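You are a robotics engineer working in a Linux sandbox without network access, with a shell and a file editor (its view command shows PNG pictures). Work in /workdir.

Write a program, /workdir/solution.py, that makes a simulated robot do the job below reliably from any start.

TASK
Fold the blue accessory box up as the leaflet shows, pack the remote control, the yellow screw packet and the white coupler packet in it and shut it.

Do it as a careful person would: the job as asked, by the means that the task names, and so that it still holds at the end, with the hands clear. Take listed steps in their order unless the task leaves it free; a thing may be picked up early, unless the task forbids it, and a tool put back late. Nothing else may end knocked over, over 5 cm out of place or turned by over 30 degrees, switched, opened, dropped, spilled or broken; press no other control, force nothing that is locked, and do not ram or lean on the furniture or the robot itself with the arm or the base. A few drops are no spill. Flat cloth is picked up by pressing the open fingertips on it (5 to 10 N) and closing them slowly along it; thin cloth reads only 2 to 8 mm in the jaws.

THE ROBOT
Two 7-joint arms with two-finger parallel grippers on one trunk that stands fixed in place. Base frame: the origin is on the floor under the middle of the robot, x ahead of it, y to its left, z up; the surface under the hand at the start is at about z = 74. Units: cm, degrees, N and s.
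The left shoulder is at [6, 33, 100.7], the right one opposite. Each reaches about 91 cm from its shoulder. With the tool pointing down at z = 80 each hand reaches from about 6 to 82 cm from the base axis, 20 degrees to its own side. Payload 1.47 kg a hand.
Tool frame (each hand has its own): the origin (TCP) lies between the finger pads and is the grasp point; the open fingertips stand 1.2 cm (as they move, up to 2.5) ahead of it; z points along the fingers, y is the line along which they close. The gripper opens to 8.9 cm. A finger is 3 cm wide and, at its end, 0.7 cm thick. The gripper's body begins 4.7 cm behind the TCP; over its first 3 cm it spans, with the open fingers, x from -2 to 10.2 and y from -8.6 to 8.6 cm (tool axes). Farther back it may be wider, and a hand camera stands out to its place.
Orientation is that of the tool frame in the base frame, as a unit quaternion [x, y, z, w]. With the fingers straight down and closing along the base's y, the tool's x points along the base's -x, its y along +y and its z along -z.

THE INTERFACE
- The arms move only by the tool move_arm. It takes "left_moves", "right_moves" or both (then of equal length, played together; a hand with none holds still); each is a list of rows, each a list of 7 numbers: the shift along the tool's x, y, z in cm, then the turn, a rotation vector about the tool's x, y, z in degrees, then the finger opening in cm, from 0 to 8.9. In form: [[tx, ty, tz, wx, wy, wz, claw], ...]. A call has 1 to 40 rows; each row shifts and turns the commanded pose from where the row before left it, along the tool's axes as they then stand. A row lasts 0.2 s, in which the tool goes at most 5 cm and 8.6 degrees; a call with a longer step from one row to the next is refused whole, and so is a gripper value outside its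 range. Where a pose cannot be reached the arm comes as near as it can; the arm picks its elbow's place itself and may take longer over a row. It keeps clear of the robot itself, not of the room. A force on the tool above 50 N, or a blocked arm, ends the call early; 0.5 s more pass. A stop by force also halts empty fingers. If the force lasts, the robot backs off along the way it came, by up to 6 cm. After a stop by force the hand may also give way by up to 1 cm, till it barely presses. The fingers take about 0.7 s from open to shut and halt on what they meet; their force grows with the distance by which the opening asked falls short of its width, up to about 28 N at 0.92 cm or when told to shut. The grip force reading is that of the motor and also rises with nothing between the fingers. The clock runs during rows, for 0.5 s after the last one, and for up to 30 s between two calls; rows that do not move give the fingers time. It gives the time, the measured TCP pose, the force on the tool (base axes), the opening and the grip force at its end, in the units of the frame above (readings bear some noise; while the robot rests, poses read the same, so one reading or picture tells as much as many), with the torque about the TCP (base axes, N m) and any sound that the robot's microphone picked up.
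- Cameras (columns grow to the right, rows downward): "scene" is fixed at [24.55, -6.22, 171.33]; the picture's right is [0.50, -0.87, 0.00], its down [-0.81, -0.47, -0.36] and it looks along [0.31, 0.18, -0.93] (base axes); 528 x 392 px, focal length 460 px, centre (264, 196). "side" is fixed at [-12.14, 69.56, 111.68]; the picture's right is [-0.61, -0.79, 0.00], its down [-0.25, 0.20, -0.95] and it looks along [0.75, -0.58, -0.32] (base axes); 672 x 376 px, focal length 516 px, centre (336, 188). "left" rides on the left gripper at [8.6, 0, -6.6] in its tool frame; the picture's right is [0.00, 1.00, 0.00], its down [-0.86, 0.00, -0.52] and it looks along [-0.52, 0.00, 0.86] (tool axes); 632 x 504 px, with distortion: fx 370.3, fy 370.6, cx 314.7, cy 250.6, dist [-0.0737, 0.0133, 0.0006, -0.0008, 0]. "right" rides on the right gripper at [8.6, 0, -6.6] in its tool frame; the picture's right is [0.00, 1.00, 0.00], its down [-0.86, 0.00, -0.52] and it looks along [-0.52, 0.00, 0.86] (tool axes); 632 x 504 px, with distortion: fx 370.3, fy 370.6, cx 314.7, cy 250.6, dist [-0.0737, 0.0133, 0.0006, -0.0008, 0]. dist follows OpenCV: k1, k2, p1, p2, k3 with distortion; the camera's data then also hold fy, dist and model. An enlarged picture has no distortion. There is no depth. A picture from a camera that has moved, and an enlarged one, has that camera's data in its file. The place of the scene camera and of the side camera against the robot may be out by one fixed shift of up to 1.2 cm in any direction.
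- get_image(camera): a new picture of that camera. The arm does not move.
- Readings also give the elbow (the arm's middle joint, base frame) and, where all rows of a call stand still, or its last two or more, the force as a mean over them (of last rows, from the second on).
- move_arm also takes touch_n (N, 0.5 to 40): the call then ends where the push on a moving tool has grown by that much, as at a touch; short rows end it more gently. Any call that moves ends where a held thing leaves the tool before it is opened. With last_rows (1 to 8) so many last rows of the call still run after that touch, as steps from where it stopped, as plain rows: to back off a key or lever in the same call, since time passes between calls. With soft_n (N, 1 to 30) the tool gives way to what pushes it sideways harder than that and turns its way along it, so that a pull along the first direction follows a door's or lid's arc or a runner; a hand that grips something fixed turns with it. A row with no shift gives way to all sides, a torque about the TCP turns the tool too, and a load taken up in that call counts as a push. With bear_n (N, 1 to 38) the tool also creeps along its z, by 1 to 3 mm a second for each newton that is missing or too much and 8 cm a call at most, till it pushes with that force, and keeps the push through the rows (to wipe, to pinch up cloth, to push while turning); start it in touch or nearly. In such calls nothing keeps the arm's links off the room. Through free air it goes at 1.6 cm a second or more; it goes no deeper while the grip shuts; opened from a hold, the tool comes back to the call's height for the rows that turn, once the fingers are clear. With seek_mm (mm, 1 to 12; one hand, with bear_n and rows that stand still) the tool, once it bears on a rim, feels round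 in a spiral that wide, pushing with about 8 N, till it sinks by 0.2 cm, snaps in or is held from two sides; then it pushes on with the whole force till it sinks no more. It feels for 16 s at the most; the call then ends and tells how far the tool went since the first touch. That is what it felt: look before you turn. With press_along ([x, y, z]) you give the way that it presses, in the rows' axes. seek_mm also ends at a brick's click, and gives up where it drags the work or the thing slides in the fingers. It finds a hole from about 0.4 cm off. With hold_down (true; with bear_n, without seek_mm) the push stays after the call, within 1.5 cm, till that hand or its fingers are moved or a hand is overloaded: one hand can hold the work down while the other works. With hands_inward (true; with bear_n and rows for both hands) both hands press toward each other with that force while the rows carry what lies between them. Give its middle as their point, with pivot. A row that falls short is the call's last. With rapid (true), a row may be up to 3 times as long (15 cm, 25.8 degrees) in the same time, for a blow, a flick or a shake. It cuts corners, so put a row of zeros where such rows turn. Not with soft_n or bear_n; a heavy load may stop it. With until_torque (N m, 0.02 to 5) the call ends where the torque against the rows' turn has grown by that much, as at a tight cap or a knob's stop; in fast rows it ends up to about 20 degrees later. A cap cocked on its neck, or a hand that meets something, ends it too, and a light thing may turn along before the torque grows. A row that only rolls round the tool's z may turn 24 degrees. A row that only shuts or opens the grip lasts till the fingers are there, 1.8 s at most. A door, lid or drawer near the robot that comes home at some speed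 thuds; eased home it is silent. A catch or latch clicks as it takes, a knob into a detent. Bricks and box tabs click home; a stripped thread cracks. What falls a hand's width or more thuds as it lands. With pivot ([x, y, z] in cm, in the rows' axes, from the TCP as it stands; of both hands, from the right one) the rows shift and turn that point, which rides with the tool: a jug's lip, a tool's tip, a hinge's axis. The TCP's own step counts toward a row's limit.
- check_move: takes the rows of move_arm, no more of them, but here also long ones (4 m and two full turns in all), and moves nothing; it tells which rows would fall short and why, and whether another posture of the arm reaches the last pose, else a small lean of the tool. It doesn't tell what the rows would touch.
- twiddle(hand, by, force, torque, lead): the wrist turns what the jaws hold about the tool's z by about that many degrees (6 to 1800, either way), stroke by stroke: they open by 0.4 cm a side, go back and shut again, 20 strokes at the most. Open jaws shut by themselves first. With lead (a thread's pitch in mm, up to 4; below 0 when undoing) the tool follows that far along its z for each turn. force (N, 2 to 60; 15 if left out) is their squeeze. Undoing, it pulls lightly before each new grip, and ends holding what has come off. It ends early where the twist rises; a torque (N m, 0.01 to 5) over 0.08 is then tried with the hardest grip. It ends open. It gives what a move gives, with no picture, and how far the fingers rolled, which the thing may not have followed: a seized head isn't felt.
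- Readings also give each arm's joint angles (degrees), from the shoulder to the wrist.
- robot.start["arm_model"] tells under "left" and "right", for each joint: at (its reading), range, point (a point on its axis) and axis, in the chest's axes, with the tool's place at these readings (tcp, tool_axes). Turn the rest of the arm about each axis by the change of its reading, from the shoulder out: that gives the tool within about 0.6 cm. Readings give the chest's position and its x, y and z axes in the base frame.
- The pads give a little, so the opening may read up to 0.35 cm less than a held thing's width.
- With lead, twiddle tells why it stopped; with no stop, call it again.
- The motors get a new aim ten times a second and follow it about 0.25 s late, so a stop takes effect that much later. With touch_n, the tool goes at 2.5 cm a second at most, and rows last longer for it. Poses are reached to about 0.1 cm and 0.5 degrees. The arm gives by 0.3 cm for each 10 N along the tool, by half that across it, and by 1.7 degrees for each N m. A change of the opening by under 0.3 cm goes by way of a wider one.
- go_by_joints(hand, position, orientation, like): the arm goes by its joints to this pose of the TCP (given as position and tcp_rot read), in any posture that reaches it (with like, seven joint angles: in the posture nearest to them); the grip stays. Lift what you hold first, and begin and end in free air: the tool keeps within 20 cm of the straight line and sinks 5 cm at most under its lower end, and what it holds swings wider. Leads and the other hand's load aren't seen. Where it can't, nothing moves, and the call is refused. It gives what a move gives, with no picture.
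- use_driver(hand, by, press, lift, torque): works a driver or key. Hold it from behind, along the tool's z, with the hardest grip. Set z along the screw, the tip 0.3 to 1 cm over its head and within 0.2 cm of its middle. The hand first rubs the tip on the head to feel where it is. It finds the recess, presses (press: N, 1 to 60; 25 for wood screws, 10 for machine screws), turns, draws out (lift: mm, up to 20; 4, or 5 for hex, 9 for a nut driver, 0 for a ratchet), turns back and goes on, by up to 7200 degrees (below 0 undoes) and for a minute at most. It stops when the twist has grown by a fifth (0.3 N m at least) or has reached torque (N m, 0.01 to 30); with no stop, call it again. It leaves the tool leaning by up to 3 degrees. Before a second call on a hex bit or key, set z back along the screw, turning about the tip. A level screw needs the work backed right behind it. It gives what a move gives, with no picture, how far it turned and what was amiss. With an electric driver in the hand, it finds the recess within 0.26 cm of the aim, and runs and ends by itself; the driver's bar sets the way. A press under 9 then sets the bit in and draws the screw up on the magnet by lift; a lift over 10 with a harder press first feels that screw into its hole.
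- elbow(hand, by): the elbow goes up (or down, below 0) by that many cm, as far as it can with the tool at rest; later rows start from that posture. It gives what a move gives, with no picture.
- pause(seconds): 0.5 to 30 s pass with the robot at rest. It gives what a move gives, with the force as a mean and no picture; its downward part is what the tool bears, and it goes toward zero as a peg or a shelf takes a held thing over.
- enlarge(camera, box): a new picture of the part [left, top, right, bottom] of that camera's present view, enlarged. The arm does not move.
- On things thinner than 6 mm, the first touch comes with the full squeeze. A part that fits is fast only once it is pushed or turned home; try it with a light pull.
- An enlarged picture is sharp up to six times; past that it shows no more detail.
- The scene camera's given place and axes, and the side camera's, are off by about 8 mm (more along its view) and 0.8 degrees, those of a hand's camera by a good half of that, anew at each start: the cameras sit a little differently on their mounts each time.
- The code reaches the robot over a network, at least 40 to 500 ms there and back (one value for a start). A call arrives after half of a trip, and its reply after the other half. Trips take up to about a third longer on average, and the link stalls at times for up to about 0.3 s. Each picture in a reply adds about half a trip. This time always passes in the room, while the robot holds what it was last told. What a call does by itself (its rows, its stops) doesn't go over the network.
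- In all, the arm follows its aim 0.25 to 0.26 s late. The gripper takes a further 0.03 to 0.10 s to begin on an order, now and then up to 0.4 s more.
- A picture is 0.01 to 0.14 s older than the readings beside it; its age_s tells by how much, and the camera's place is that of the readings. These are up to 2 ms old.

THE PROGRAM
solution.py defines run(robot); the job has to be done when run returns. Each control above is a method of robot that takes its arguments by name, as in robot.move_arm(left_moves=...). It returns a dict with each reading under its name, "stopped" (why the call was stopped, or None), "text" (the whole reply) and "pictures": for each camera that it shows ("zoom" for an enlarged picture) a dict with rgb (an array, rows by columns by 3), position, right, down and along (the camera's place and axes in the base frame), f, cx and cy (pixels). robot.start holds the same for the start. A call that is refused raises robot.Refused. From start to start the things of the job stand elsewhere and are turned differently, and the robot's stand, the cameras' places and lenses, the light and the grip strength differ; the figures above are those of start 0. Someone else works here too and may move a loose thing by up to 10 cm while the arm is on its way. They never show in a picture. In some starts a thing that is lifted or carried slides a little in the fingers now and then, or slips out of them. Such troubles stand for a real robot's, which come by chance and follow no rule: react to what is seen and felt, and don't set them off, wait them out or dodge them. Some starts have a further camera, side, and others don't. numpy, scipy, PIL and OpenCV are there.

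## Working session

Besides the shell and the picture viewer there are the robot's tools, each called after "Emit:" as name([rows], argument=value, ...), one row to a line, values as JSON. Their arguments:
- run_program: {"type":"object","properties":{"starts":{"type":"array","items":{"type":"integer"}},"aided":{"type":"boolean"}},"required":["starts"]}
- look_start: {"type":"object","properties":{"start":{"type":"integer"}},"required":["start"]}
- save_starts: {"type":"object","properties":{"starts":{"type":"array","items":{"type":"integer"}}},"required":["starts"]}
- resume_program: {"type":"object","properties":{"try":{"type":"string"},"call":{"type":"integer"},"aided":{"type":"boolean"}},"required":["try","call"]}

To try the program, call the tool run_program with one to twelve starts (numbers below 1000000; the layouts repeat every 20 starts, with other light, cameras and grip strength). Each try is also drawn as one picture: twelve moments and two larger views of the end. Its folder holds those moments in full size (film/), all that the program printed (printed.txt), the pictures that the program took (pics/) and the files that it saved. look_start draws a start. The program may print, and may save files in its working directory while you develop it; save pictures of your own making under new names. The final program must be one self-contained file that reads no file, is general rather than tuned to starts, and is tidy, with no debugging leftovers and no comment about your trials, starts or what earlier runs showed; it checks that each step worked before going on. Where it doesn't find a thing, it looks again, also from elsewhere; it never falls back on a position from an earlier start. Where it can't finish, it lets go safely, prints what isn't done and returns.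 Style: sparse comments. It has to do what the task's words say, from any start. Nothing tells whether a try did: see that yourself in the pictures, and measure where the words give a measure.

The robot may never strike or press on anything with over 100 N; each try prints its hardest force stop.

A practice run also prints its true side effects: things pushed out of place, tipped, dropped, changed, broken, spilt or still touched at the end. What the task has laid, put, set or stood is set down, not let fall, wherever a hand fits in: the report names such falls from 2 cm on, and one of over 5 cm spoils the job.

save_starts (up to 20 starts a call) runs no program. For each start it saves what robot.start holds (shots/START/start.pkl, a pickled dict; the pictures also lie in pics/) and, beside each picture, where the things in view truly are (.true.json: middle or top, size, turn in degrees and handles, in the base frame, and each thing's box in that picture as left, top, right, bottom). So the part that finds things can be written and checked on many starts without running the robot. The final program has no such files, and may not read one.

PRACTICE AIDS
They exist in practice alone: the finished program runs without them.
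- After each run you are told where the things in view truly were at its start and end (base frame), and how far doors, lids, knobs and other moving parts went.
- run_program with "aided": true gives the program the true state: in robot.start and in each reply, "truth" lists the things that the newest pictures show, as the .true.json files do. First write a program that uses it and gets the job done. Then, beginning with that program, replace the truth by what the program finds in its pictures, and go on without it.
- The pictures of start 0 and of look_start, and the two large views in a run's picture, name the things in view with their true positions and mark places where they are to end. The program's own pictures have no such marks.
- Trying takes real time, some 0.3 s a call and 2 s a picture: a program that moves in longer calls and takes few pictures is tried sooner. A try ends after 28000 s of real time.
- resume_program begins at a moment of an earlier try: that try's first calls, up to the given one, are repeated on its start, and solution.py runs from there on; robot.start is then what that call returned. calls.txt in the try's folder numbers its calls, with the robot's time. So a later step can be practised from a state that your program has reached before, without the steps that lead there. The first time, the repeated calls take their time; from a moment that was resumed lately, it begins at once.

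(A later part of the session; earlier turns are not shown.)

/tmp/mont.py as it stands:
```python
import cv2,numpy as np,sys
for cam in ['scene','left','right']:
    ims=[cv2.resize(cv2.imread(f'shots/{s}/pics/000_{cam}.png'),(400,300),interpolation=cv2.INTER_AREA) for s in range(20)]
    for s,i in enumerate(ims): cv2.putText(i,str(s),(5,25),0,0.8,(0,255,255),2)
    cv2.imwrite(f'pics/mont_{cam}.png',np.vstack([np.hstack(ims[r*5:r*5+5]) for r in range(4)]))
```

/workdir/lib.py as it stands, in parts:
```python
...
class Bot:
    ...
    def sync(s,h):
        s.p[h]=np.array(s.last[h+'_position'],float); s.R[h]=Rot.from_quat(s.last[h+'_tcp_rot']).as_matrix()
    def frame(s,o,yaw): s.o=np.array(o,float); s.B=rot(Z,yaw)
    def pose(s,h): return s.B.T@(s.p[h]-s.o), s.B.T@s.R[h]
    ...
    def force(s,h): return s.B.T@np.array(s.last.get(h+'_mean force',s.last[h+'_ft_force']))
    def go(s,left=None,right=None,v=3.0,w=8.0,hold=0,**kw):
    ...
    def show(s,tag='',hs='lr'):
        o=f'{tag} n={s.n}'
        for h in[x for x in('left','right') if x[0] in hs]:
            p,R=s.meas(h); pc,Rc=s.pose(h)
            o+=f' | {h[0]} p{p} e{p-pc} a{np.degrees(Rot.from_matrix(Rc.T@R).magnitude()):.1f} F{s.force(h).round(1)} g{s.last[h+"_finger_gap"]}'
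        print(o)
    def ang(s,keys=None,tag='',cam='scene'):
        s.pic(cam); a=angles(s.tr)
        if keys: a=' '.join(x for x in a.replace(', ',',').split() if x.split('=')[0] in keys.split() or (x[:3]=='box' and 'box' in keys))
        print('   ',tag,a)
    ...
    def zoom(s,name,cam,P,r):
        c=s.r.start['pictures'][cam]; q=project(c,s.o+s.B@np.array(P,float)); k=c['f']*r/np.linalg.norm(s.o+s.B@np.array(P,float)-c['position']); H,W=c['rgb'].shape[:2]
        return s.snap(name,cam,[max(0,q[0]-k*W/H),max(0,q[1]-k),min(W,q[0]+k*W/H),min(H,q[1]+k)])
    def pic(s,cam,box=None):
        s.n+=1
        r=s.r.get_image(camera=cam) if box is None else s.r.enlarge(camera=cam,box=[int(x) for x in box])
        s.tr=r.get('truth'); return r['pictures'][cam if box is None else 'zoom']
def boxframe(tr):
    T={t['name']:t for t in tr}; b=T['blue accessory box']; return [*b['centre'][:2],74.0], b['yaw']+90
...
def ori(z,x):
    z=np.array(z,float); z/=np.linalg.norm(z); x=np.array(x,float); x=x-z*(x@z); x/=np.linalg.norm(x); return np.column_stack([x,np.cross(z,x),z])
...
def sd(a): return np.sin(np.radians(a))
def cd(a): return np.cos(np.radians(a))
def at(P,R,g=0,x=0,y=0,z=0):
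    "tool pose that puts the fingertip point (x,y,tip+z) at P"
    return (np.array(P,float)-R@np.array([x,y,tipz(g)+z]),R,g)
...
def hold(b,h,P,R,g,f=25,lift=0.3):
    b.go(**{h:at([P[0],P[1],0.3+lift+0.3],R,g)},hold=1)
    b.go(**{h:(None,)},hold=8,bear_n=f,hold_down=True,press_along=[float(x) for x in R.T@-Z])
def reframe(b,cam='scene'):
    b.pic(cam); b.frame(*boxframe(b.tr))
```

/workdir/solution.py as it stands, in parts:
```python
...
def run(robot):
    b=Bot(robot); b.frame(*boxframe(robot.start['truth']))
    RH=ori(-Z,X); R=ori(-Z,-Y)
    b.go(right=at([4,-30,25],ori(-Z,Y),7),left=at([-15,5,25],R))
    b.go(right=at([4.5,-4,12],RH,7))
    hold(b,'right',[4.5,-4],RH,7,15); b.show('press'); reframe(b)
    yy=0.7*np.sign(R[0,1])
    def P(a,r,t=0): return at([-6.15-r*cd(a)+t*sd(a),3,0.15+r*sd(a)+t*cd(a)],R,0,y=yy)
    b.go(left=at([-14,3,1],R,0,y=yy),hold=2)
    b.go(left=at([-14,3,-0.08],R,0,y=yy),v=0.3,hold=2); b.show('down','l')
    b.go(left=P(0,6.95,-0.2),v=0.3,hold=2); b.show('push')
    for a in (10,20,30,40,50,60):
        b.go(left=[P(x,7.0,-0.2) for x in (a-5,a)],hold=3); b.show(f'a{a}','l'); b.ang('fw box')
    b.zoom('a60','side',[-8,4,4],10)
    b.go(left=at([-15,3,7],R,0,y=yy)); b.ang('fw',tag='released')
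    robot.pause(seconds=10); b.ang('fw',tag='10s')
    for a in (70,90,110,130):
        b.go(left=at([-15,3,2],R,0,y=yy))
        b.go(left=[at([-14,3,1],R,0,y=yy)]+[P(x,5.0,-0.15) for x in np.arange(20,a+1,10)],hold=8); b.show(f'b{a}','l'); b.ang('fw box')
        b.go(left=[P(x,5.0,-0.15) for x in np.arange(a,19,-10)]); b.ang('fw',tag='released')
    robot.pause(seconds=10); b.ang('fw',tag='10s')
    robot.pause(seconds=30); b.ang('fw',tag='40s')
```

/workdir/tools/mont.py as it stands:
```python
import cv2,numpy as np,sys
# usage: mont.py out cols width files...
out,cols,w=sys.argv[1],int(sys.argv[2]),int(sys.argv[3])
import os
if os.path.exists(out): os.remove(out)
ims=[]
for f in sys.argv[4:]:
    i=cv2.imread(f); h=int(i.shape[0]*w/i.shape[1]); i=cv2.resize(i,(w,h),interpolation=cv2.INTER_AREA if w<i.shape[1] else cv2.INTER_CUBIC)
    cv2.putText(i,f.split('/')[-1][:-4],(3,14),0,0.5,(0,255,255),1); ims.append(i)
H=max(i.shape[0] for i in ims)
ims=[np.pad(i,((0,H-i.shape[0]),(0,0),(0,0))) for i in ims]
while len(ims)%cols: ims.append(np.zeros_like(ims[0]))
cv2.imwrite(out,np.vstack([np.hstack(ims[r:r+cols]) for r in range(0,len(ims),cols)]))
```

Emit:
run_program(starts=[0], aided=true)

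```text
start 0: the program ran to its end; ended at 115 s after 49 calls; force stops 0; side effects: accessory box is still touched; picture: runs/008_start0/film.png
truly, at the start (base frame, cm): blue accessory box middle [38.7, 15.6, 74.1], turned -89.0 degrees; remote control middle [59.8, -2.4, 75.8], turned -82.0 degrees; blue accessory box inside top [39.1, 15.6, 74.3], turned -89.0 degrees; yellow screw packet middle [60.9, -9.7, 75.8], turned -82.0 degrees; white coupler packet middle [62.0, -17.1, 75.8], turned -82.0 degrees; blue accessory box left outer wall middle [38.4, 29.1, 74.1], turned to 0.0 degrees (shut 90.0, open 0.0); blue accessory box back wall middle [48.5, 15.8, 74.1], turned to -0.0 degrees (shut 90.0, open 0.0); blue accessory box left back ear middle [48.1, 28.1, 74.1], turned to 0.0 degrees (shut 90.0, open 0.0); blue accessory box left wall top middle [38.3, 33.1, 74.1], turned to 0.0 degrees (shut 90.0, open 0.0); blue accessory box front wall middle [28.9, 15.4, 74.1], turned to 0.0 degrees (shut 90.0, open 0.0); blue accessory box left front ear middle [28.7, 27.7, 74.1], turned to -0.0 degrees (shut 90.0, open 0.0); blue accessory box left inner wall middle [38.2, 37.0, 74.1], turned to 0.0 degrees (shut 90.0, open 0.0); blue accessory box lid middle [58.1, 16.0, 74.1], turned to -0.0 degrees (shut 90.0, open 0.0); blue accessory box right inner wall middle [39.1, -5.8, 74.1], turned to 0.0 degrees (shut 90.0, open 0.0); blue accessory box left lid wing middle [57.9, 27.5, 74.1], turned to 0.0 degrees (shut 90.0, open 0.0); red t-shirt middle [37.0, -37.0, 77.3]
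truly, at the end (base frame, cm): blue accessory box middle [38.9, 15.8, 74.1], turned -89.0 degrees; remote control middle [59.8, -2.4, 75.8], turned -82.0 degrees; blue accessory box inside top [39.3, 15.8, 74.3], turned -89.0 degrees; yellow screw packet middle [60.9, -9.7, 75.8], turned -82.0 degrees; white coupler packet middle [62.0, -17.1, 75.8], turned -82.0 degrees; blue accessory box front wall middle [29.1, 15.6, 74.2], turned to 0.8 degrees (shut 90.0, open 0.0); blue accessory box back wall middle [48.7, 16.0, 74.1], turned to 0.0 degrees (shut 90.0, open 0.0); blue accessory box right back ear middle [48.8, 3.7, 74.2], turned to 0.0 degrees (shut 90.0, open 0.0); blue accessory box left front ear middle [29.0, 27.8, 74.2], turned to -0.0 degrees (shut 90.0, open 0.0); blue accessory box right outer wall middle [39.1, 2.3, 74.2], turned to 0.0 degrees (shut 90.0, open 0.0); blue accessory box right wall top middle [39.2, -1.7, 74.2], turned to -0.0 degrees (shut 90.0, open 0.0); blue accessory box lid middle [58.3, 16.2, 74.2], turned to -0.0 degrees (shut 90.0, open 0.0); blue accessory box right front ear middle [29.4, 3.3, 74.2], turned to -0.0 degrees (shut 90.0, open 0.0); blue accessory box left outer wall middle [38.6, 29.3, 74.2], turned to 0.0 degrees (shut 90.0, open 0.0); blue accessory box right lid wing middle [58.5, 4.7, 74.1], turned to 0.0 degrees (shut 90.0, open 0.0); blue accessory box left back ear middle [48.3, 28.2, 74.2], turned to 0.0 degrees (shut 90.0, open 0.0)
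truly, parts that move: blue accessory box left outer wall turns from 90 (shut) to 0 (open) degrees: 0 at the start, 0 to 0 on the way, 0 at the end; blue accessory box back wall turns from 90 (shut) to 0 (open) degrees: -0 at the start, -0 to -0 on the way, 0 at the end; blue accessory box left back ear turns from 90 (shut) to 0 (open) degrees: 0 at the start, 0 to 0 on the way, 0 at the end; blue accessory box left wall top turns from 90 (shut) to 0 (open) degrees: 0 at the start, 0 to 0 on the way, -0 at the end; blue accessory box front wall turns from 90 (shut) to 0 (open) degrees: 0 at the start, 0 to 0.9 on the way, 0.8 at the end; blue accessory box left front ear turns from 90 (shut) to 0 (open) degrees: -0 at the start, -0 to -0 on the way, -0 at the end; blue accessory box left inner wall turns from 90 (shut) to 0 (open) degrees: 0 at the start, 0 to 0 on the way, 0 at the end; blue accessory box lid turns from 90 (shut) to 0 (open) degrees: -0 at the start, -0 to -0 on the way, -0 at the end
press n=4 | l p[-15.13   4.96  27.51] e[-0.13 -0.04  0.07] a0.3 F[-0.1 -0.1 -0.2] g0.02 | r p[ 4.6  -3.84  2.07] e[ 0.1   0.16 -0.67] a0.4 F[-3.1 -2.4 11.7] g7.16
down n=7 | l p[-14.76   3.01   2.45] e[-0.06  0.01  0.09] a0.2 F[-0.2  1.1  2.9] g0.02
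push n=8 | l p[-14.     3.04   2.43] e[-0.2   0.04  0.04] a0.1 F[-2.8 -0.2  1.3] g0.02 | r p[ 4.64 -3.92  2.06] e[ 0.14  0.18 -0.68] a0.4 F[-3.6 -3.  15.2] g7.19
a10 n=9 | l p[-13.87   3.03   3.66] e[-0.09  0.03  0.06] a0.2 F[ 0.3 -0.1 -0.1] g0.02
     box[38.8,15.7,74.1] fw=1
a20 n=11 | l p[-13.54   3.01   4.79] e[-0.04  0.01 -0.  ] a0.2 F[-0.1 -0.1  0.1] g0.02
     box[38.8,15.7,74.1] fw=1
a30 n=13 | l p[-13.09   2.96   5.92] e[-0.08 -0.04  0.01] a0.2 F[-0.2  0.1 -0.2] g0.02
     box[38.8,15.7,74.1] fw=1
a40 n=15 | l p[-12.34   3.     7.  ] e[ 0.   -0.    0.07] a0.2 F[ 0.2 -0.2  0.1] g0.02
     box[38.8,15.7,74.1] fw=1
a50 n=17 | l p[-11.55   3.     7.91] e[-0.05  0.    0.09] a0.2 F[-0.1 -0.   0.2] g0.02
     box[38.8,15.7,74.1] fw=1
a60 n=19 | l p[-10.5    2.99   8.53] e[ 0.02 -0.01 -0.02] a0.2 F[0.1 0.1 0.1] g0.02
     box[38.8,15.7,74.1] fw=1
    released fw=1
    10s fw=1
b70 n=26 | l p[-8.82  2.97  7.26] e[-0.12 -0.03  0.03] a0.2 F[-0.   0.1  0.1] g0.02
     box[38.8,15.7,74.1] fw=1
    released fw=1
b90 n=31 | l p[-7.01  3.    7.66] e[-0.01  0.    0.07] a0.2 F[ 0.1 -0.   0. ] g0.02
     box[38.8,15.7,74.1] fw=1
    released fw=1
b110 n=36 | l p[-5.4   2.97  7.4 ] e[-0.12 -0.03  0.07] a0.2 F[0.1 0.  0.1] g0.02
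     box[38.8,15.7,74.1] fw=1
    released fw=1
b130 n=41 | l p[-3.85  2.95  6.51] e[-0.1  -0.05 -0.  ] a0.2 F[-0.  -0.   0.1] g0.02
     box[38.8,15.8,74.1] fw=1
    released fw=1
    10s fw=1
    40s fw=1
```

```bash
cd /workdir; python3 - <<'E'
s=open('solution.py').read()
a=s.index("    b.go(left=P(0,6.95"); e=s.index("    b.zoom('a60'")
s=s[:a]+"""    kw=dict(bear_n=8,press_along=[float(x) for x in R.T@X])
    b.go(left=P(0,7.2,-0.2),v=0.3); b.go(left=(None,),hold=6,**kw); b.show('push')
    b.zoom('a0','side',[-12,3,2],4)
    for a in (2,5,10,20,30,40,50,60):
        b.go(left=[P(a,7.2,-0.2)],v=0.4,hold=3,**kw); b.show(f'a{a}','l'); b.ang('fw box')
        if a==10: b.zoom('a10','side',[-12,3,2],4)
    b.sync('left')
"""+s[e:]
open('solution.py','w').write(s)
E
```

```text
(no output)
```

Emit:
run_program(starts=[0], aided=true)

```text
start 0: the program ran to its end; ended at 124 s after 56 calls; force stops 0; side effects: accessory box is still touched; picture: runs/009_start0/film.png
truly, at the start (base frame, cm): blue accessory box middle [38.7, 15.6, 74.1], turned -89.0 degrees; remote control middle [59.8, -2.4, 75.8], turned -82.0 degrees; blue accessory box inside top [39.1, 15.6, 74.3], turned -89.0 degrees; yellow screw packet middle [60.9, -9.7, 75.8], turned -82.0 degrees; white coupler packet middle [62.0, -17.1, 75.8], turned -82.0 degrees; blue accessory box left outer wall middle [38.4, 29.1, 74.1], turned to 0.0 degrees (shut 90.0, open 0.0); blue accessory box back wall middle [48.5, 15.8, 74.1], turned to -0.0 degrees (shut 90.0, open 0.0); blue accessory box left back ear middle [48.1, 28.1, 74.1], turned to 0.0 degrees (shut 90.0, open 0.0); blue accessory box left wall top middle [38.3, 33.1, 74.1], turned to 0.0 degrees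 (shut 90.0, open 0.0); blue accessory box front wall middle [28.9, 15.4, 74.1], turned to 0.0 degrees (shut 90.0, open 0.0); blue accessory box left front ear middle [28.7, 27.7, 74.1], turned to -0.0 degrees (shut 90.0, open 0.0); blue accessory box left inner wall middle [38.2, 37.0, 74.1], turned to 0.0 degrees (shut 90.0, open 0.0); blue accessory box lid middle [58.1, 16.0, 74.1], turned to -0.0 degrees (shut 90.0, open 0.0); blue accessory box right inner wall middle [39.1, -5.8, 74.1], turned to 0.0 degrees (shut 90.0, open 0.0); blue accessory box left lid wing middle [57.9, 27.5, 74.1], turned to 0.0 degrees (shut 90.0, open 0.0); red t-shirt middle [37.0, -37.0, 77.3]
truly, at the end (base frame, cm): blue accessory box middle [39.2, 15.9, 74.1], turned -90.0 degrees; remote control middle [59.9, -2.4, 75.8], turned -82.0 degrees; blue accessory box inside top [39.6, 15.9, 74.3], turned -90.0 degrees; yellow screw packet middle [60.9, -9.8, 75.8], turned -82.0 degrees; white coupler packet middle [62.0, -17.2, 75.8], turned -82.0 degrees; blue accessory box front wall middle [29.4, 15.9, 74.2], turned to 0.0 degrees (shut 90.0, open 0.0); blue accessory box back wall middle [49.0, 16.0, 74.1], turned to 0.0 degrees (shut 90.0, open 0.0); blue accessory box right back ear middle [49.0, 3.7, 74.2], turned to 0.0 degrees (shut 90.0, open 0.0); blue accessory box right outer wall middle [39.3, 2.4, 74.2], turned to 0.0 degrees (shut 90.0, open 0.0); blue accessory box left front ear middle [29.4, 28.1, 74.2], turned to 0.0 degrees (shut 90.0, open 0.0); blue accessory box right wall top middle [39.3, -1.6, 74.2], turned to -0.0 degrees (shut 90.0, open 0.0); blue accessory box right front ear middle [29.6, 3.6, 74.2], turned to 0.0 degrees (shut 90.0, open 0.0);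 blue accessory box lid middle [58.6, 16.1, 74.2], turned to -0.0 degrees (shut 90.0, open 0.0); blue accessory box left outer wall middle [39.1, 29.4, 74.2], turned to 0.0 degrees (shut 90.0, open 0.0); blue accessory box right lid wing middle [58.7, 4.6, 74.1], turned to 0.0 degrees (shut 90.0, open 0.0); blue accessory box left back ear middle [48.8, 28.3, 74.2], turned to 0.0 degrees (shut 90.0, open 0.0)
truly, parts that move: blue accessory box left outer wall turns from 90 (shut) to 0 (open) degrees: 0 at the start, 0 to 0 on the way, 0 at the end; blue accessory box back wall turns from 90 (shut) to 0 (open) degrees: -0 at the start, -0 to -0 on the way, 0 at the end; blue accessory box left back ear turns from 90 (shut) to 0 (open) degrees: 0 at the start, 0 to 0 on the way, 0 at the end; blue accessory box left wall top turns from 90 (shut) to 0 (open) degrees: 0 at the start, 0 to 0 on the way, -0 at the end; blue accessory box front wall turns from 90 (shut) to 0 (open) degrees: 0 at the start, 0 to 7.7 on the way, 0 at the end; blue accessory box left front ear turns from 90 (shut) to 0 (open) degrees: -0 at the start, -0 to -0 on the way, 0 at the end; blue accessory box left inner wall turns from 90 (shut) to 0 (open) degrees: 0 at the start, 0 to 0 on the way, 0 at the end; blue accessory box lid turns from 90 (shut) to 0 (open) degrees: -0 at the start, -0 to -0 on the way, -0 at the end
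press n=4 | l p[-15.16   5.01  27.44] e[-0.16  0.01  0.  ] a0.2 F[ 0.1 -0.2 -0.1] g0.02 | r p[ 4.6  -3.86  2.06] e[ 0.1   0.14 -0.68] a0.4 F[-3.9 -3.  12.1] g7.23
down n=7 | l p[-14.74   3.01   2.44] e[-0.04  0.01  0.08] a0.2 F[0.5 1.  2.4] g0.02
push n=9 | l p[-13.71   3.1    2.43] e[0.34 0.1  0.04] a0.6 F[-6.3  1.1  3.6] g0.02 | r p[ 4.81 -3.91  2.07] e[ 0.31  0.19 -0.67] a0.6 F[-1.6 -2.5 14. ] g7.14
a2 n=11 | l p[-13.57   3.2    2.45] e[ 0.49  0.2  -0.19] a0.7 F[-6.   0.8 -0.1] g0.02
     box[39.1,15.8,74.1] fw=0
a5 n=13 | l p[-13.5    3.25   2.81] e[ 0.54  0.25 -0.2 ] a0.7 F[-7.2  1.3 -0.8] g0.02
     box[39.1,15.9,74.1] fw=3
a10 n=15 | l p[-13.43   3.24   3.41] e[ 0.55  0.24 -0.23] a0.8 F[-7.2  2.  -0.9] g0.02
     box[39.2,15.9,74.1] fw=8
a20 n=18 | l p[-12.39   3.05   4.9 ] e[1.3  0.05 0.04] a0.2 F[-1.3  0.1 -0.1] g0.02
     box[39.2,15.9,74.1] fw=-0
a30 n=20 | l p[-9.51  2.97  6.08] e[ 3.68 -0.03  0.07] a0.2 F[ 0.2  0.4 -0. ] g0.02
     box[39.2,15.9,74.1] fw=-0
a40 n=22 | l p[-6.49  2.95  7.13] e[ 6.   -0.05  0.07] a0.2 F[ 0.2 -0.2  0. ] g0.02
     box[39.2,15.9,74.1] fw=-0
a50 n=24 | l p[-3.29  3.05  8.04] e[8.34 0.05 0.07] a0.2 F[ 0.1 -0.2 -0.2] g0.02
     box[39.2,15.9,74.1] fw=-0
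   >> 26 left hand out of reach, approached as far as the arm can: row 6 (row 6: the arm would meet the robot's body; short by 0.0 cm and 0.0 degrees)
a60 n=26 | l p[-0.68  3.03  8.77] e[9.95 0.03 0.05] a0.5 F[-5.1  0.2  1.2] g0.02
     box[39.2,15.9,74.1] fw=-0
    released fw=0
    10s fw=0
b70 n=33 | l p[-8.51  2.87  7.36] e[ 0.19 -0.13  0.13] a0.5 F[0.2 0.1 0. ] g0.02
     box[39.2,15.9,74.1] fw=0
    released fw=0
b90 n=38 | l p[-6.84  2.89  7.61] e[ 0.16 -0.11  0.02] a0.5 F[ 0.1  0.1 -0.1] g0.02
     box[39.2,15.9,74.1] fw=0
    released fw=0
b110 n=43 | l p[-5.08  3.02  7.4 ] e[0.2  0.02 0.07] a0.5 F[-0.   0.   0.1] g0.02
     box[39.2,15.9,74.1] fw=0
    released fw=0
b130 n=48 | l p[-3.58  3.04  6.61] e[0.17 0.04 0.1 ] a0.5 F[-0.1  0.1  0.1] g0.02
     box[39.2,15.9,74.1] fw=0
    released fw=0
    10s fw=0
    40s fw=0
```

```bash
cd /workdir; python3 tools/mont.py pics/m.png 2 672 runs/009_start0/a0.png runs/009_start0/a10.png
```

```text
(no output)
```

View /workdir/pics/m.png

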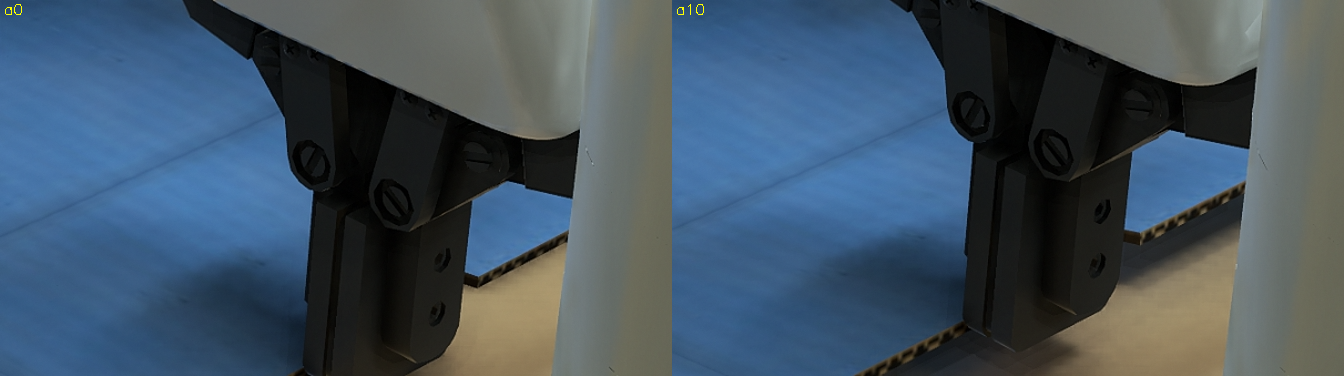

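```bash
cd /workdir; cat >> lib.py <<'E'
def A(b,key,cam='scene'):
    b.pic(cam)
    for t in b.tr:
        if 'now' in t and ''.join(w[0] for w in t['name'][19:].split())==key: return t['now']
def fl(v): return [float(x) for x in v]
E
cat > solution.py <<'E'
import sys; sys.path.insert(0,'/workdir')
from lib import *
def run(robot):
    b=Bot(robot); b.frame(*boxframe(robot.start['truth']))
    RH=ori(-Z,X); R=ori(-Z,-Y)
    b.go(right=at([4,-30,25],ori(-Z,Y),7),left=at([-15,5,25],R))
    b.go(right=at([7,-4,12],RH,7))
    hold(b,'right',[7,-4],RH,7,28); 
    def P(a,r,t=0): return at([-6.15-r*cd(a)+t*sd(a),3,0.15+r*sd(a)+t*cd(a)],R,g,y=yy)
    for g,tilt,f in((8.9,2.5,7),(0,0,13)):
        reframe(b)
        R=ori([sd(tilt),0,-cd(tilt)],-Y)
        yy=(0.7 if g==0 else -g/2)*np.sign(R[0,1])
        b.go(left=at([-14,3,1.5],R,g,y=yy),hold=2)
        b.go(left=at([-14,3,-0.08],R,g,y=yy),v=0.3,hold=2); b.show('down','l')
        kw=dict(bear_n=f,press_along=fl(R.T@X))
        b.go(left=P(0,7.2,-0.2),v=0.3); b.go(left=(None,),hold=6,**kw); b.show('push')
        for a in (5,10,15,20,30,40,50):
            b.go(left=[P(a,7.2,-0.2)],v=0.4,hold=3,**kw); x=A(b,'fw'); F=-b.force('left'); b.show(f'a{a} fw={x} M={7.25*(F[0]*sd(x)+F[2]*cd(x)):.1f}','l')
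            if x<a-6: break
        b.sync('left')
        b.zoom('a60','side',[-8,4,4],10)
        b.go(left=(b.pose('left')[0]+[-3,0,1],)); x=A(b,'fw'); print('released',x)
        if x>8: break
    else: return
    robot.pause(seconds=10); b.ang('fw',tag='10s')
    b.go(left=(b.pose('left')[0]+[0,0,6],))
    g=0; R=ori(-Z,-Y); yy=0.7*np.sign(R[0,1]); b.go(left=at([-15,3,10],R,0,y=yy))
    for a in (70,90,110,130):
        b.go(left=at([-15,3,2],R,0,y=yy))
        b.go(left=[at([-14,3,0.5],R,0,y=yy)]+[P(x,6.0,-0.15) for x in np.arange(10,a+1,10)],hold=8); b.show(f'b{a}','l'); b.ang('fw box')
        b.go(left=[P(x,6.0,-0.15) for x in np.arange(a,9,-10)]); b.ang('fw',tag='released')
    robot.pause(seconds=10); b.ang('fw',tag='10s')
    robot.pause(seconds=30); b.ang('fw',tag='40s')
E
```

```text
(no output)
```

Emit:
run_program(starts=[0], aided=true)

```text
start 0: the program ran to its end; ended at 36 s after 28 calls; force stops 0; side effects: accessory box is still touched; accessory box back is still touched; picture: runs/010_start0/film.png
truly, at the start (base frame, cm): blue accessory box middle [38.7, 15.6, 74.1], turned -89.0 degrees; remote control middle [59.8, -2.4, 75.8], turned -82.0 degrees; blue accessory box inside top [39.1, 15.6, 74.3], turned -89.0 degrees; yellow screw packet middle [60.9, -9.7, 75.8], turned -82.0 degrees; white coupler packet middle [62.0, -17.1, 75.8], turned -82.0 degrees; blue accessory box left outer wall middle [38.4, 29.1, 74.1], turned to 0.0 degrees (shut 90.0, open 0.0); blue accessory box back wall middle [48.5, 15.8, 74.1], turned to -0.0 degrees (shut 90.0, open 0.0); blue accessory box left back ear middle [48.1, 28.1, 74.1], turned to 0.0 degrees (shut 90.0, open 0.0); blue accessory box left wall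 top middle [38.3, 33.1, 74.1], turned to 0.0 degrees (shut 90.0, open 0.0); blue accessory box front wall middle [28.9, 15.4, 74.1], turned to 0.0 degrees (shut 90.0, open 0.0); blue accessory box left front ear middle [28.7, 27.7, 74.1], turned to -0.0 degrees (shut 90.0, open 0.0); blue accessory box left inner wall middle [38.2, 37.0, 74.1], turned to 0.0 degrees (shut 90.0, open 0.0); blue accessory box lid middle [58.1, 16.0, 74.1], turned to -0.0 degrees (shut 90.0, open 0.0); blue accessory box right inner wall middle [39.1, -5.8, 74.1], turned to 0.0 degrees (shut 90.0, open 0.0); blue accessory box left lid wing middle [57.9, 27.5, 74.1], turned to 0.0 degrees (shut 90.0, open 0.0); red t-shirt middle [37.0, -37.0, 77.3]
truly, at the end (base frame, cm): blue accessory box middle [39.1, 15.9, 74.2], turned -89.0 degrees; remote control middle [59.8, -2.4, 75.8], turned -82.0 degrees; blue accessory box inside top [39.5, 15.9, 74.3], turned -89.0 degrees; yellow screw packet middle [60.9, -9.7, 75.8], turned -82.0 degrees; white coupler packet middle [62.0, -17.1, 75.8], turned -82.0 degrees; blue accessory box back wall middle [48.9, 16.0, 74.1], turned to 0.1 degrees (shut 90.0, open 0.0); blue accessory box front wall middle [29.3, 15.7, 74.2], turned to -0.0 degrees (shut 90.0, open 0.0); blue accessory box right back ear middle [49.0, 3.8, 74.2], turned to 0.1 degrees (shut 90.0, open 0.0); blue accessory box left front ear middle [29.3, 28.0, 74.2], turned to 0.0 degrees (shut 90.0, open 0.0); blue accessory box right outer wall middle [39.3, 2.4, 74.2], turned to 0.5 degrees (shut 90.0, open 0.0); blue accessory box lid middle [58.6, 16.2, 74.2], turned to -0.0 degrees (shut 90.0, open 0.0); blue accessory box right lid wing middle [58.8, 4.8, 74.2], turned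 to 0.0 degrees (shut 90.0, open 0.0); blue accessory box left outer wall middle [38.9, 29.4, 74.2], turned to 0.1 degrees (shut 90.0, open 0.0); blue accessory box right wall top middle [39.4, -1.6, 74.2], turned to -0.0 degrees (shut 90.0, open 0.0); blue accessory box right front ear middle [29.7, 3.5, 74.2], turned to 0.0 degrees (shut 90.0, open 0.0); blue accessory box left back ear middle [48.6, 28.3, 74.2], turned to 0.0 degrees (shut 90.0, open 0.0)
truly, parts that move: blue accessory box left outer wall turns from 90 (shut) to 0 (open) degrees: 0 at the start, 0 to 0.1 on the way, 0.1 at the end; blue accessory box back wall turns from 90 (shut) to 0 (open) degrees: -0 at the start, -0 to 2.1 on the way, 0.1 at the end; blue accessory box left back ear turns from 90 (shut) to 0 (open) degrees: 0 at the start, 0 to 0 on the way, 0 at the end; blue accessory box left wall top turns from 90 (shut) to 0 (open) degrees: 0 at the start, 0 to 0 on the way, 0 at the end; blue accessory box front wall turns from 90 (shut) to 0 (open) degrees: 0 at the start, -0.1 to 3.2 on the way, -0 at the end; blue accessory box left front ear turns from 90 (shut) to 0 (open) degrees: -0 at the start, -0 to -0 on the way, 0 at the end; blue accessory box left inner wall turns from 90 (shut) to 0 (open) degrees: 0 at the start, 0 to 0 on the way, 0 at the end; blue accessory box lid turns from 90 (shut) to 0 (open) degrees: -0 at the start, -0 to -0 on the way, -0 at the end
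down n=7 | l p[-9.65  3.01  1.44] e[-0.04  0.01  0.13] a0.1 F[0.5 0.3 2.5] g8.89
push n=9 | l p[-8.89  3.08  1.41] e[0.07 0.08 0.07] a0.5 F[-5.6  0.8  2.2] g8.89 | r p[ 7.17 -3.74  1.98] e[ 0.27  0.36 -0.76] a0.6 F[-6.1 -5.2 27.4] g7.42
a5 fw=1.7 M=2.3 n=11 | l p[-8.81  3.12  1.9 ] e[ 0.14  0.12 -0.07] a0.4 F[-5.9  1.9 -0.2] g8.89
a10 fw=3.2 M=5.4 n=13 | l p[-8.67  3.15  2.51] e[ 0.22  0.15 -0.09] a0.4 F[-5.7  2.2 -0.4] g8.89
released 0.7
down n=19 | l p[-14.18   2.78   2.56] e[ 0.52 -0.22  0.2 ] a0.7 F[-0.3 -0.3 -0.4] g0.0
push n=21 | l p[-11.92   2.82   2.71] e[ 2.13 -0.18  0.32] a0.4 F[-3.9 -0.1  6.4] g0.0 | r p[ 7.08 -3.92  1.96] e[ 0.49  0.37 -0.78] a0.5 F[-4.1 -4.3 27.3] g7.48
a5 fw=-0.0 M=1.4 n=23 | l p[-9.69  2.8   3.22] e[ 4.35 -0.2   0.21] a0.5 F[ 0.5  0.  -0.2] g0.0
a10 fw=-0.0 M=-2.7 n=25 | l p[-6.93  2.87  3.84] e[ 7.04 -0.13  0.2 ] a0.5 F[0.2 0.1 0.4] g0.0
released -0.0
```

```bash
cd /workdir; python3 - <<'E'
s=open('solution.py').read()
s=s.replace("[7,-4,12]","[4,-4.5,12]").replace("[7,-4]","[4,-4.5]")
s=s.replace("b.go(left=(b.pose('left')[0]+[-3,0,1],)); x","b.go(left=(b.pose('left')[0]+[-3,0,1],),hold=2); b.sync('left'); x")
open('solution.py','w').write(s)
E
```

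```text
(no output)
```

Emit:
run_program(starts=[0], aided=true)

```text
start 0: the program ran to its end; ended at 138 s after 68 calls; force stops 0; side effects: accessory box is still touched; picture: runs/011_start0/film.png
truly, at the start (base frame, cm): blue accessory box middle [38.7, 15.6, 74.1], turned -89.0 degrees; remote control middle [59.8, -2.4, 75.8], turned -82.0 degrees; blue accessory box inside top [39.1, 15.6, 74.3], turned -89.0 degrees; yellow screw packet middle [60.9, -9.7, 75.8], turned -82.0 degrees; white coupler packet middle [62.0, -17.1, 75.8], turned -82.0 degrees; blue accessory box left outer wall middle [38.4, 29.1, 74.1], turned to 0.0 degrees (shut 90.0, open 0.0); blue accessory box back wall middle [48.5, 15.8, 74.1], turned to -0.0 degrees (shut 90.0, open 0.0); blue accessory box left back ear middle [48.1, 28.1, 74.1], turned to 0.0 degrees (shut 90.0, open 0.0); blue accessory box left wall top middle [38.3, 33.1, 74.1], turned to 0.0 degrees (shut 90.0, open 0.0); blue accessory box front wall middle [28.9, 15.4, 74.1], turned to 0.0 degrees (shut 90.0, open 0.0); blue accessory box left front ear middle [28.7, 27.7, 74.1], turned to -0.0 degrees (shut 90.0, open 0.0); blue accessory box left inner wall middle [38.2, 37.0, 74.1], turned to 0.0 degrees (shut 90.0, open 0.0); blue accessory box lid middle [58.1, 16.0, 74.1], turned to -0.0 degrees (shut 90.0, open 0.0); blue accessory box right inner wall middle [39.1, -5.8, 74.1], turned to 0.0 degrees (shut 90.0, open 0.0); blue accessory box left lid wing middle [57.9, 27.5, 74.1], turned to 0.0 degrees (shut 90.0, open 0.0); red t-shirt middle [37.0, -37.0, 77.3]
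truly, at the end (base frame, cm): blue accessory box middle [39.8, 16.4, 74.1], turned -91.0 degrees; remote control middle [60.0, -2.6, 75.8], turned -82.0 degrees; blue accessory box inside top [40.2, 16.4, 74.3], turned -91.0 degrees; yellow screw packet middle [61.0, -9.9, 75.8], turned -82.0 degrees; white coupler packet middle [62.0, -17.3, 75.8], turned -82.0 degrees; blue accessory box front wall middle [32.2, 16.5, 77.5], turned to 66.6 degrees (shut 90.0, open 0.0); blue accessory box back wall middle [49.6, 16.2, 74.1], turned to 0.0 degrees (shut 90.0, open 0.0); blue accessory box right back ear middle [49.3, 4.0, 74.2], turned to 0.1 degrees (shut 90.0, open 0.0); blue accessory box right outer wall middle [39.6, 2.9, 74.2], turned to 0.0 degrees (shut 90.0, open 0.0); blue accessory box left front ear middle [32.4, 28.7, 77.4], turned to -0.0 degrees (shut 90.0, open 0.0); blue accessory box right wall top middle [39.5, -1.1, 74.2], turned to -0.0 degrees (shut 90.0, open 0.0); blue accessory box right front ear middle [32.1, 4.2, 77.4], turned to 0.0 degrees (shut 90.0, open 0.0); blue accessory box lid middle [59.2, 16.1, 74.2], turned to -0.0 degrees (shut 90.0, open 0.0); blue accessory box right lid wing middle [59.1, 4.6, 74.2], turned to 0.1 degrees (shut 90.0, open 0.0); blue accessory box right inner wall middle [39.5, -5.1, 74.2], turned to -0.0 degrees (shut 90.0, open 0.0); blue accessory box left back ear middle [49.7, 28.5, 74.2], turned to 0.0 degrees (shut 90.0, open 0.0)
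truly, parts that move: blue accessory box left outer wall turns from 90 (shut) to 0 (open) degrees: 0 at the start, 0 to 0.1 on the way, 0.1 at the end; blue accessory box back wall turns from 90 (shut) to 0 (open) degrees: -0 at the start, -0 to -0 on the way, 0 at the end; blue accessory box left back ear turns from 90 (shut) to 0 (open) degrees: 0 at the start, 0 to 0 on the way, 0 at the end; blue accessory box left wall top turns from 90 (shut) to 0 (open) degrees: 0 at the start, 0 to 0 on the way, -0 at the end; blue accessory box front wall turns from 90 (shut) to 0 (open) degrees: 0 at the start, 0 to 122.9 on the way, 66.6 at the end; blue accessory box left front ear turns from 90 (shut) to 0 (open) degrees: -0 at the start, -0 to -0 on the way, -0 at the end; blue accessory box left inner wall turns from 90 (shut) to 0 (open) degrees: 0 at the start, 0 to 0 on the way, 0 at the end; blue accessory box lid turns from 90 (shut) to 0 (open) degrees: -0 at the start, -0 to -0 on the way, -0 at the end
down n=7 | l p[-9.62  3.    1.42] e[-0.01 -0.    0.11] a0.2 F[0.2 0.3 2. ] g8.89
push n=9 | l p[-8.84  3.1   1.39] e[0.12 0.1  0.05] a0.8 F[-5.6  1.7  2.5] g8.89 | r p[ 4.16 -4.32  1.96] e[ 0.26  0.28 -0.78] a0.6 F[-6.5 -5.9 27.8] g7.44
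a5 fw=4.0 M=9.3 n=11 | l p[-8.7   3.15  1.9 ] e[ 0.25  0.15 -0.07] a0.8 F[-5.8  2.3 -0.9] g8.87
a10 fw=8.5 M=15.0 n=13 | l p[-8.59  3.18  2.5 ] e[ 0.3   0.18 -0.1 ] a0.8 F[-6.5  3.3 -1.1] g8.87
a15 fw=-0.0 M=2.7 n=15 | l p[-7.73  3.02  3.33] e[1.03 0.02 0.12] a0.2 F[-0.8  0.1 -0.4] g8.87
released -0.0
down n=21 | l p[-14.73   3.     2.44] e[-0.03 -0.    0.08] a0.1 F[-0.8  0.2  3.3] g0.03
push n=23 | l p[-13.77   3.02   2.41] e[0.28 0.02 0.02] a0.7 F[-10.7  -1.6   7.8] g0.03 | r p[ 4.15 -4.51  1.93] e[ 0.56  0.28 -0.81] a0.9 F[-3.1 -5.  26.9] g7.48
a5 fw=1.4 M=4.8 n=25 | l p[-13.48   3.23   2.63] e[ 0.56  0.23 -0.38] a1.0 F[-8.9  1.  -0.4] g0.03
a10 fw=5.8 M=9.8 n=27 | l p[-13.29   3.31   3.19] e[ 0.68  0.31 -0.45] a1.1 F[-11.4   2.5  -0.2] g0.03
a15 fw=10.6 M=16.5 n=29 | l p[-13.11   3.32   3.79] e[ 0.74  0.32 -0.47] a1.3 F[-13.2   3.3   0.2] g0.03
a20 fw=15.3 M=25.3 n=31 | l p[-12.97   3.34   4.36] e[ 0.71  0.34 -0.5 ] a1.3 F[-12.7   3.1  -0.1] g0.03
a30 fw=25.9 M=26.0 n=33 | l p[-12.43   3.27   5.64] e[ 0.75  0.27 -0.37] a1.3 F[-11.8   3.9   1.8] g0.03
a40 fw=36.8 M=24.2 n=35 | l p[-11.72   3.19   6.83] e[ 0.78  0.19 -0.23] a0.9 F[-10.6   3.8   3.8] g0.03
a50 fw=48.1 M=24.7 n=37 | l p[-10.73   3.18   7.9 ] e[ 0.91  0.18 -0.07] a0.8 F[-10.2   5.    6.2] g0.03
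released 20.0
    10s fw=20
b70 n=45 | l p[-9.17  3.12  8.15] e[-0.12  0.12 -0.02] a0.3 F[-2.9 -0.6 -1. ] g0.03
     box[39.8,16.3,74.1] fw=71
    released fw=36
b90 n=50 | l p[-6.98  3.06  8.7 ] e[0.02 0.06 0.11] a0.2 F[-2.4 -0.9 -1. ] g0.03
     box[39.8,16.3,74.1] fw=89
    released fw=46
b110 n=55 | l p[-5.    3.06  8.27] e[-0.06  0.06 -0.  ] a0.2 F[-2.  -0.2  0.8] g0.03
     box[39.8,16.3,74.1] fw=105
    released fw=56
b130 n=60 | l p[-3.14  3.    7.46] e[-0.03 -0.    0.18] a0.1 F[-1.1  0.4  2. ] g0.03
     box[39.8,16.3,74.1] fw=123
    released fw=67
    10s fw=67
    40s fw=67
```

```bash
cd /workdir
tail -2 runs/011_start0/calls.txt; python3 - <<'E'
s=open('lib.py').read()
s=s.replace("c=s.r.start['pictures'][cam]; q=","c=s.cams.get(cam) or s.pic(cam); s.cams[cam]=c; q=").replace("s.n=0\n","s.n=0; s.cams=dict(robot.start.get('pictures',{}))\n")
open('lib.py','w').write(s)
E
cat > solution.py <<'E'
import sys; sys.path.insert(0,'/workdir')
from lib import *
def run(robot):
    b=Bot(robot); reframe(b)
    R=ori([0,-sd(15),-cd(15)],-Y); g=0; R=ori(-Z,-Y)
    yy=0.7*np.sign(R[0,1])
    def P(a,r,t=-0.15): return at([-6.15-r*cd(a)+t*sd(a),7,0.15+r*sd(a)+t*cd(a)],R,g,y=yy)
    def cyc(a,wait=0):
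        b.go(left=[P(x,5.0) for x in np.linspace(50,a,12)],hold=8); F=b.force('left'); x=A(b,'fw')
        if wait: robot.pause(seconds=wait)
        b.go(left=[P(x,5.0) for x in np.linspace(a,50,12)]); print(a,'peak',x,'F',F,'wait',wait,'rest',A(b,'fw'))
    b.go(left=P(20,5.0))
    cyc(125); cyc(125); cyc(125,30); cyc(145); cyc(155); cyc(165); cyc(172); cyc(177)
    b.zoom('end','side',[0,0,4],12)
    reframe(b)
    b.go(left=[at([-13,7,12],R),at([0,14,12],R),at([0,14,1],R)],hold=2)
    b.go(left=(None,),hold=8,bear_n=6); b.show('press','l')
    for i in range(3): b.go(left=(b.pose('left')[0]+[0,0.7,0],),v=0.2,bear_n=6); b.show('slide card','l')
    b.go(left=(b.pose('left')[0]+[0,0,3],),hold=2); b.sync('left'); b.go(left=at([0,29,1],R),hold=2)
    b.go(left=(None,),hold=8,bear_n=6); b.show('press','l')
    for i in range(3): b.go(left=(b.pose('left')[0]+[0,0.7,0],),v=0.2,bear_n=6); b.show('slide table','l')
E
```

```text
67 138.2 s pause
68 138.4 s get_image
```

Emit:
resume_program(try="011_start0", call=64, aided=true)

```text
start 0: the program ran to its end; ended at 214 s after 49 calls; force stops 0; side effects: accessory box is still touched; picture: runs/012_start0/film.png
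truly, at the start (base frame, cm): blue accessory box middle [38.7, 15.6, 74.1], turned -89.0 degrees; remote control middle [59.8, -2.4, 75.8], turned -82.0 degrees; blue accessory box inside top [39.1, 15.6, 74.3], turned -89.0 degrees; yellow screw packet middle [60.9, -9.7, 75.8], turned -82.0 degrees; white coupler packet middle [62.0, -17.1, 75.8], turned -82.0 degrees; blue accessory box left outer wall middle [38.4, 29.1, 74.1], turned to 0.0 degrees (shut 90.0, open 0.0); blue accessory box back wall middle [48.5, 15.8, 74.1], turned to -0.0 degrees (shut 90.0, open 0.0); blue accessory box left back ear middle [48.1, 28.1, 74.1], turned to 0.0 degrees (shut 90.0, open 0.0); blue accessory box left wall top middle [38.3, 33.1, 74.1], turned to 0.0 degrees (shut 90.0, open 0.0); blue accessory box front wall middle [28.9, 15.4, 74.1], turned to 0.0 degrees (shut 90.0, open 0.0); blue accessory box left front ear middle [28.7, 27.7, 74.1], turned to -0.0 degrees (shut 90.0, open 0.0); blue accessory box left inner wall middle [38.2, 37.0, 74.1], turned to 0.0 degrees (shut 90.0, open 0.0); blue accessory box lid middle [58.1, 16.0, 74.1], turned to -0.0 degrees (shut 90.0, open 0.0); blue accessory box right inner wall middle [39.1, -5.8, 74.1], turned to 0.0 degrees (shut 90.0, open 0.0); blue accessory box left lid wing middle [57.9, 27.5, 74.1], turned to 0.0 degrees (shut 90.0, open 0.0); red t-shirt middle [37.0, -37.0, 77.3]
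truly, at the end (base frame, cm): blue accessory box middle [39.8, 16.3, 74.1], turned -91.0 degrees; remote control middle [60.0, -2.6, 75.8], turned -82.0 degrees; blue accessory box inside top [40.2, 16.3, 74.3], turned -91.0 degrees; yellow screw packet middle [61.0, -9.9, 75.8], turned -82.0 degrees; white coupler packet middle [62.0, -17.3, 75.8], turned -82.0 degrees; blue accessory box back wall middle [49.6, 16.1, 74.1], turned to 0.0 degrees (shut 90.0, open 0.0); blue accessory box right outer wall middle [39.5, 2.8, 74.2], turned to 0.0 degrees (shut 90.0, open 0.0); blue accessory box right back ear middle [49.2, 3.9, 74.2], turned to 0.1 degrees (shut 90.0, open 0.0); blue accessory box left inner wall middle [40.1, 37.7, 74.2], turned to -0.0 degrees (shut 90.0, open 0.0); blue accessory box front wall middle [34.0, 16.4, 77.8], turned to 96.2 degrees (shut 90.0, open 0.0); blue accessory box right wall top middle [39.5, -1.2, 74.2], turned to -0.0 degrees (shut 90.0, open 0.0); blue accessory box right front ear middle [31.9, 4.9, 77.9], turned to -43.7 degrees (shut 90.0, open 0.0); blue accessory box left wall top middle [40.1, 33.8, 74.2], turned to 0.1 degrees (shut 90.0, open 0.0); blue accessory box lid middle [59.2, 16.0, 74.2], turned to -0.0 degrees (shut 90.0, open 0.0); blue accessory box right inner wall middle [39.4, -5.1, 74.2], turned to -0.0 degrees (shut 90.0, open 0.0); blue accessory box right lid wing middle [59.0, 4.5, 74.2], turned to 0.1 degrees (shut 90.0, open 0.0)
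truly, parts that move: blue accessory box left outer wall turns from 90 (shut) to 0 (open) degrees: 0 at the start, 0 to 0.1 on the way, 0 at the end; blue accessory box back wall turns from 90 (shut) to 0 (open) degrees: -0 at the start, -0 to 0.1 on the way, 0 at the end; blue accessory box left back ear turns from 90 (shut) to 0 (open) degrees: 0 at the start, 0 to 0 on the way, 0 at the end; blue accessory box left wall top turns from 90 (shut) to 0 (open) degrees: 0 at the start, 0 to 0.3 on the way, 0.1 at the end; blue accessory box front wall turns from 90 (shut) to 0 (open) degrees: 0 at the start, 0 to 162.1 on the way, 96.2 at the end; blue accessory box left front ear turns from 90 (shut) to 0 (open) degrees: -0 at the start, -78.8 to -0 on the way, -43.7 at the end; blue accessory box left inner wall turns from 90 (shut) to 0 (open) degrees: 0 at the start, 0 to 0 on the way, -0 at the end; blue accessory box lid turns from 90 (shut) to 0 (open) degrees: -0 at the start, -0.1 to -0 on the way, -0 at the end
125 peak 126.3 F [-1.91  0.47  1.02] wait 0 rest 71.7
125 peak 126.1 F [-1.54  0.17  0.85] wait 0 rest 73.3
125 peak 126.3 F [-2.4  -0.93  0.59] wait 30 rest 74.3
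145 peak 141.6 F [-6.63  0.18  6.44] wait 0 rest 80.9
155 peak 147.4 F [-11.81   3.54  14.24] wait 0 rest 85.2
165 peak 159.3 F [-12.37   2.5   16.16] wait 0 rest 91.1
172 peak 161.7 F [-14.17   1.37  25.86] wait 0 rest 94.7
177 peak 162.1 F [-17.19   2.94  34.53] wait 0 rest 96.2
press n=39 | l p[ 0.2  14.12  2.72] e[ 0.2   0.12 -0.72] a0.1 F[-1.7  0.2  4.7] g0.02
slide card n=40 | l p[ 0.33 14.68  2.75] e[ 0.33 -0.02 -0.69] a0.2 F[ 1.  -2.6  4. ] g0.02
slide card n=41 | l p[ 0.32 15.3   2.72] e[ 0.32 -0.1  -0.72] a0.2 F[ 0.1 -3.9  7.1] g0.02
slide card n=42 | l p[ 0.33 16.07  2.72] e[ 0.33 -0.03 -0.72] a0.2 F[-1.2 -2.2  8.2] g0.02
press n=45 | l p[ 0.08 29.06  2.43] e[ 0.08  0.06 -1.01] a0.1 F[-1.2 -0.1  3. ] g0.02
slide table n=46 | l p[ 0.2  29.63  2.44] e[ 0.2  -0.07 -1.  ] a0.2 F[-1.2 -2.5  5.5] g0.02
slide table n=47 | l p[ 0.19 30.36  2.43] e[ 0.19 -0.04 -1.01] a0.1 F[ 0.8 -3.2  5.9] g0.02
slide table n=48 | l p[ 0.2  31.11  2.43] e[ 0.2   0.01 -1.01] a0.2 F[-2.1 -4.4  6.9] g0.02
```

```bash
cd /workdir
python3 tools/mont.py pics/m.png 1 672 runs/012_start0/end.png
```

```text
(no output)
```

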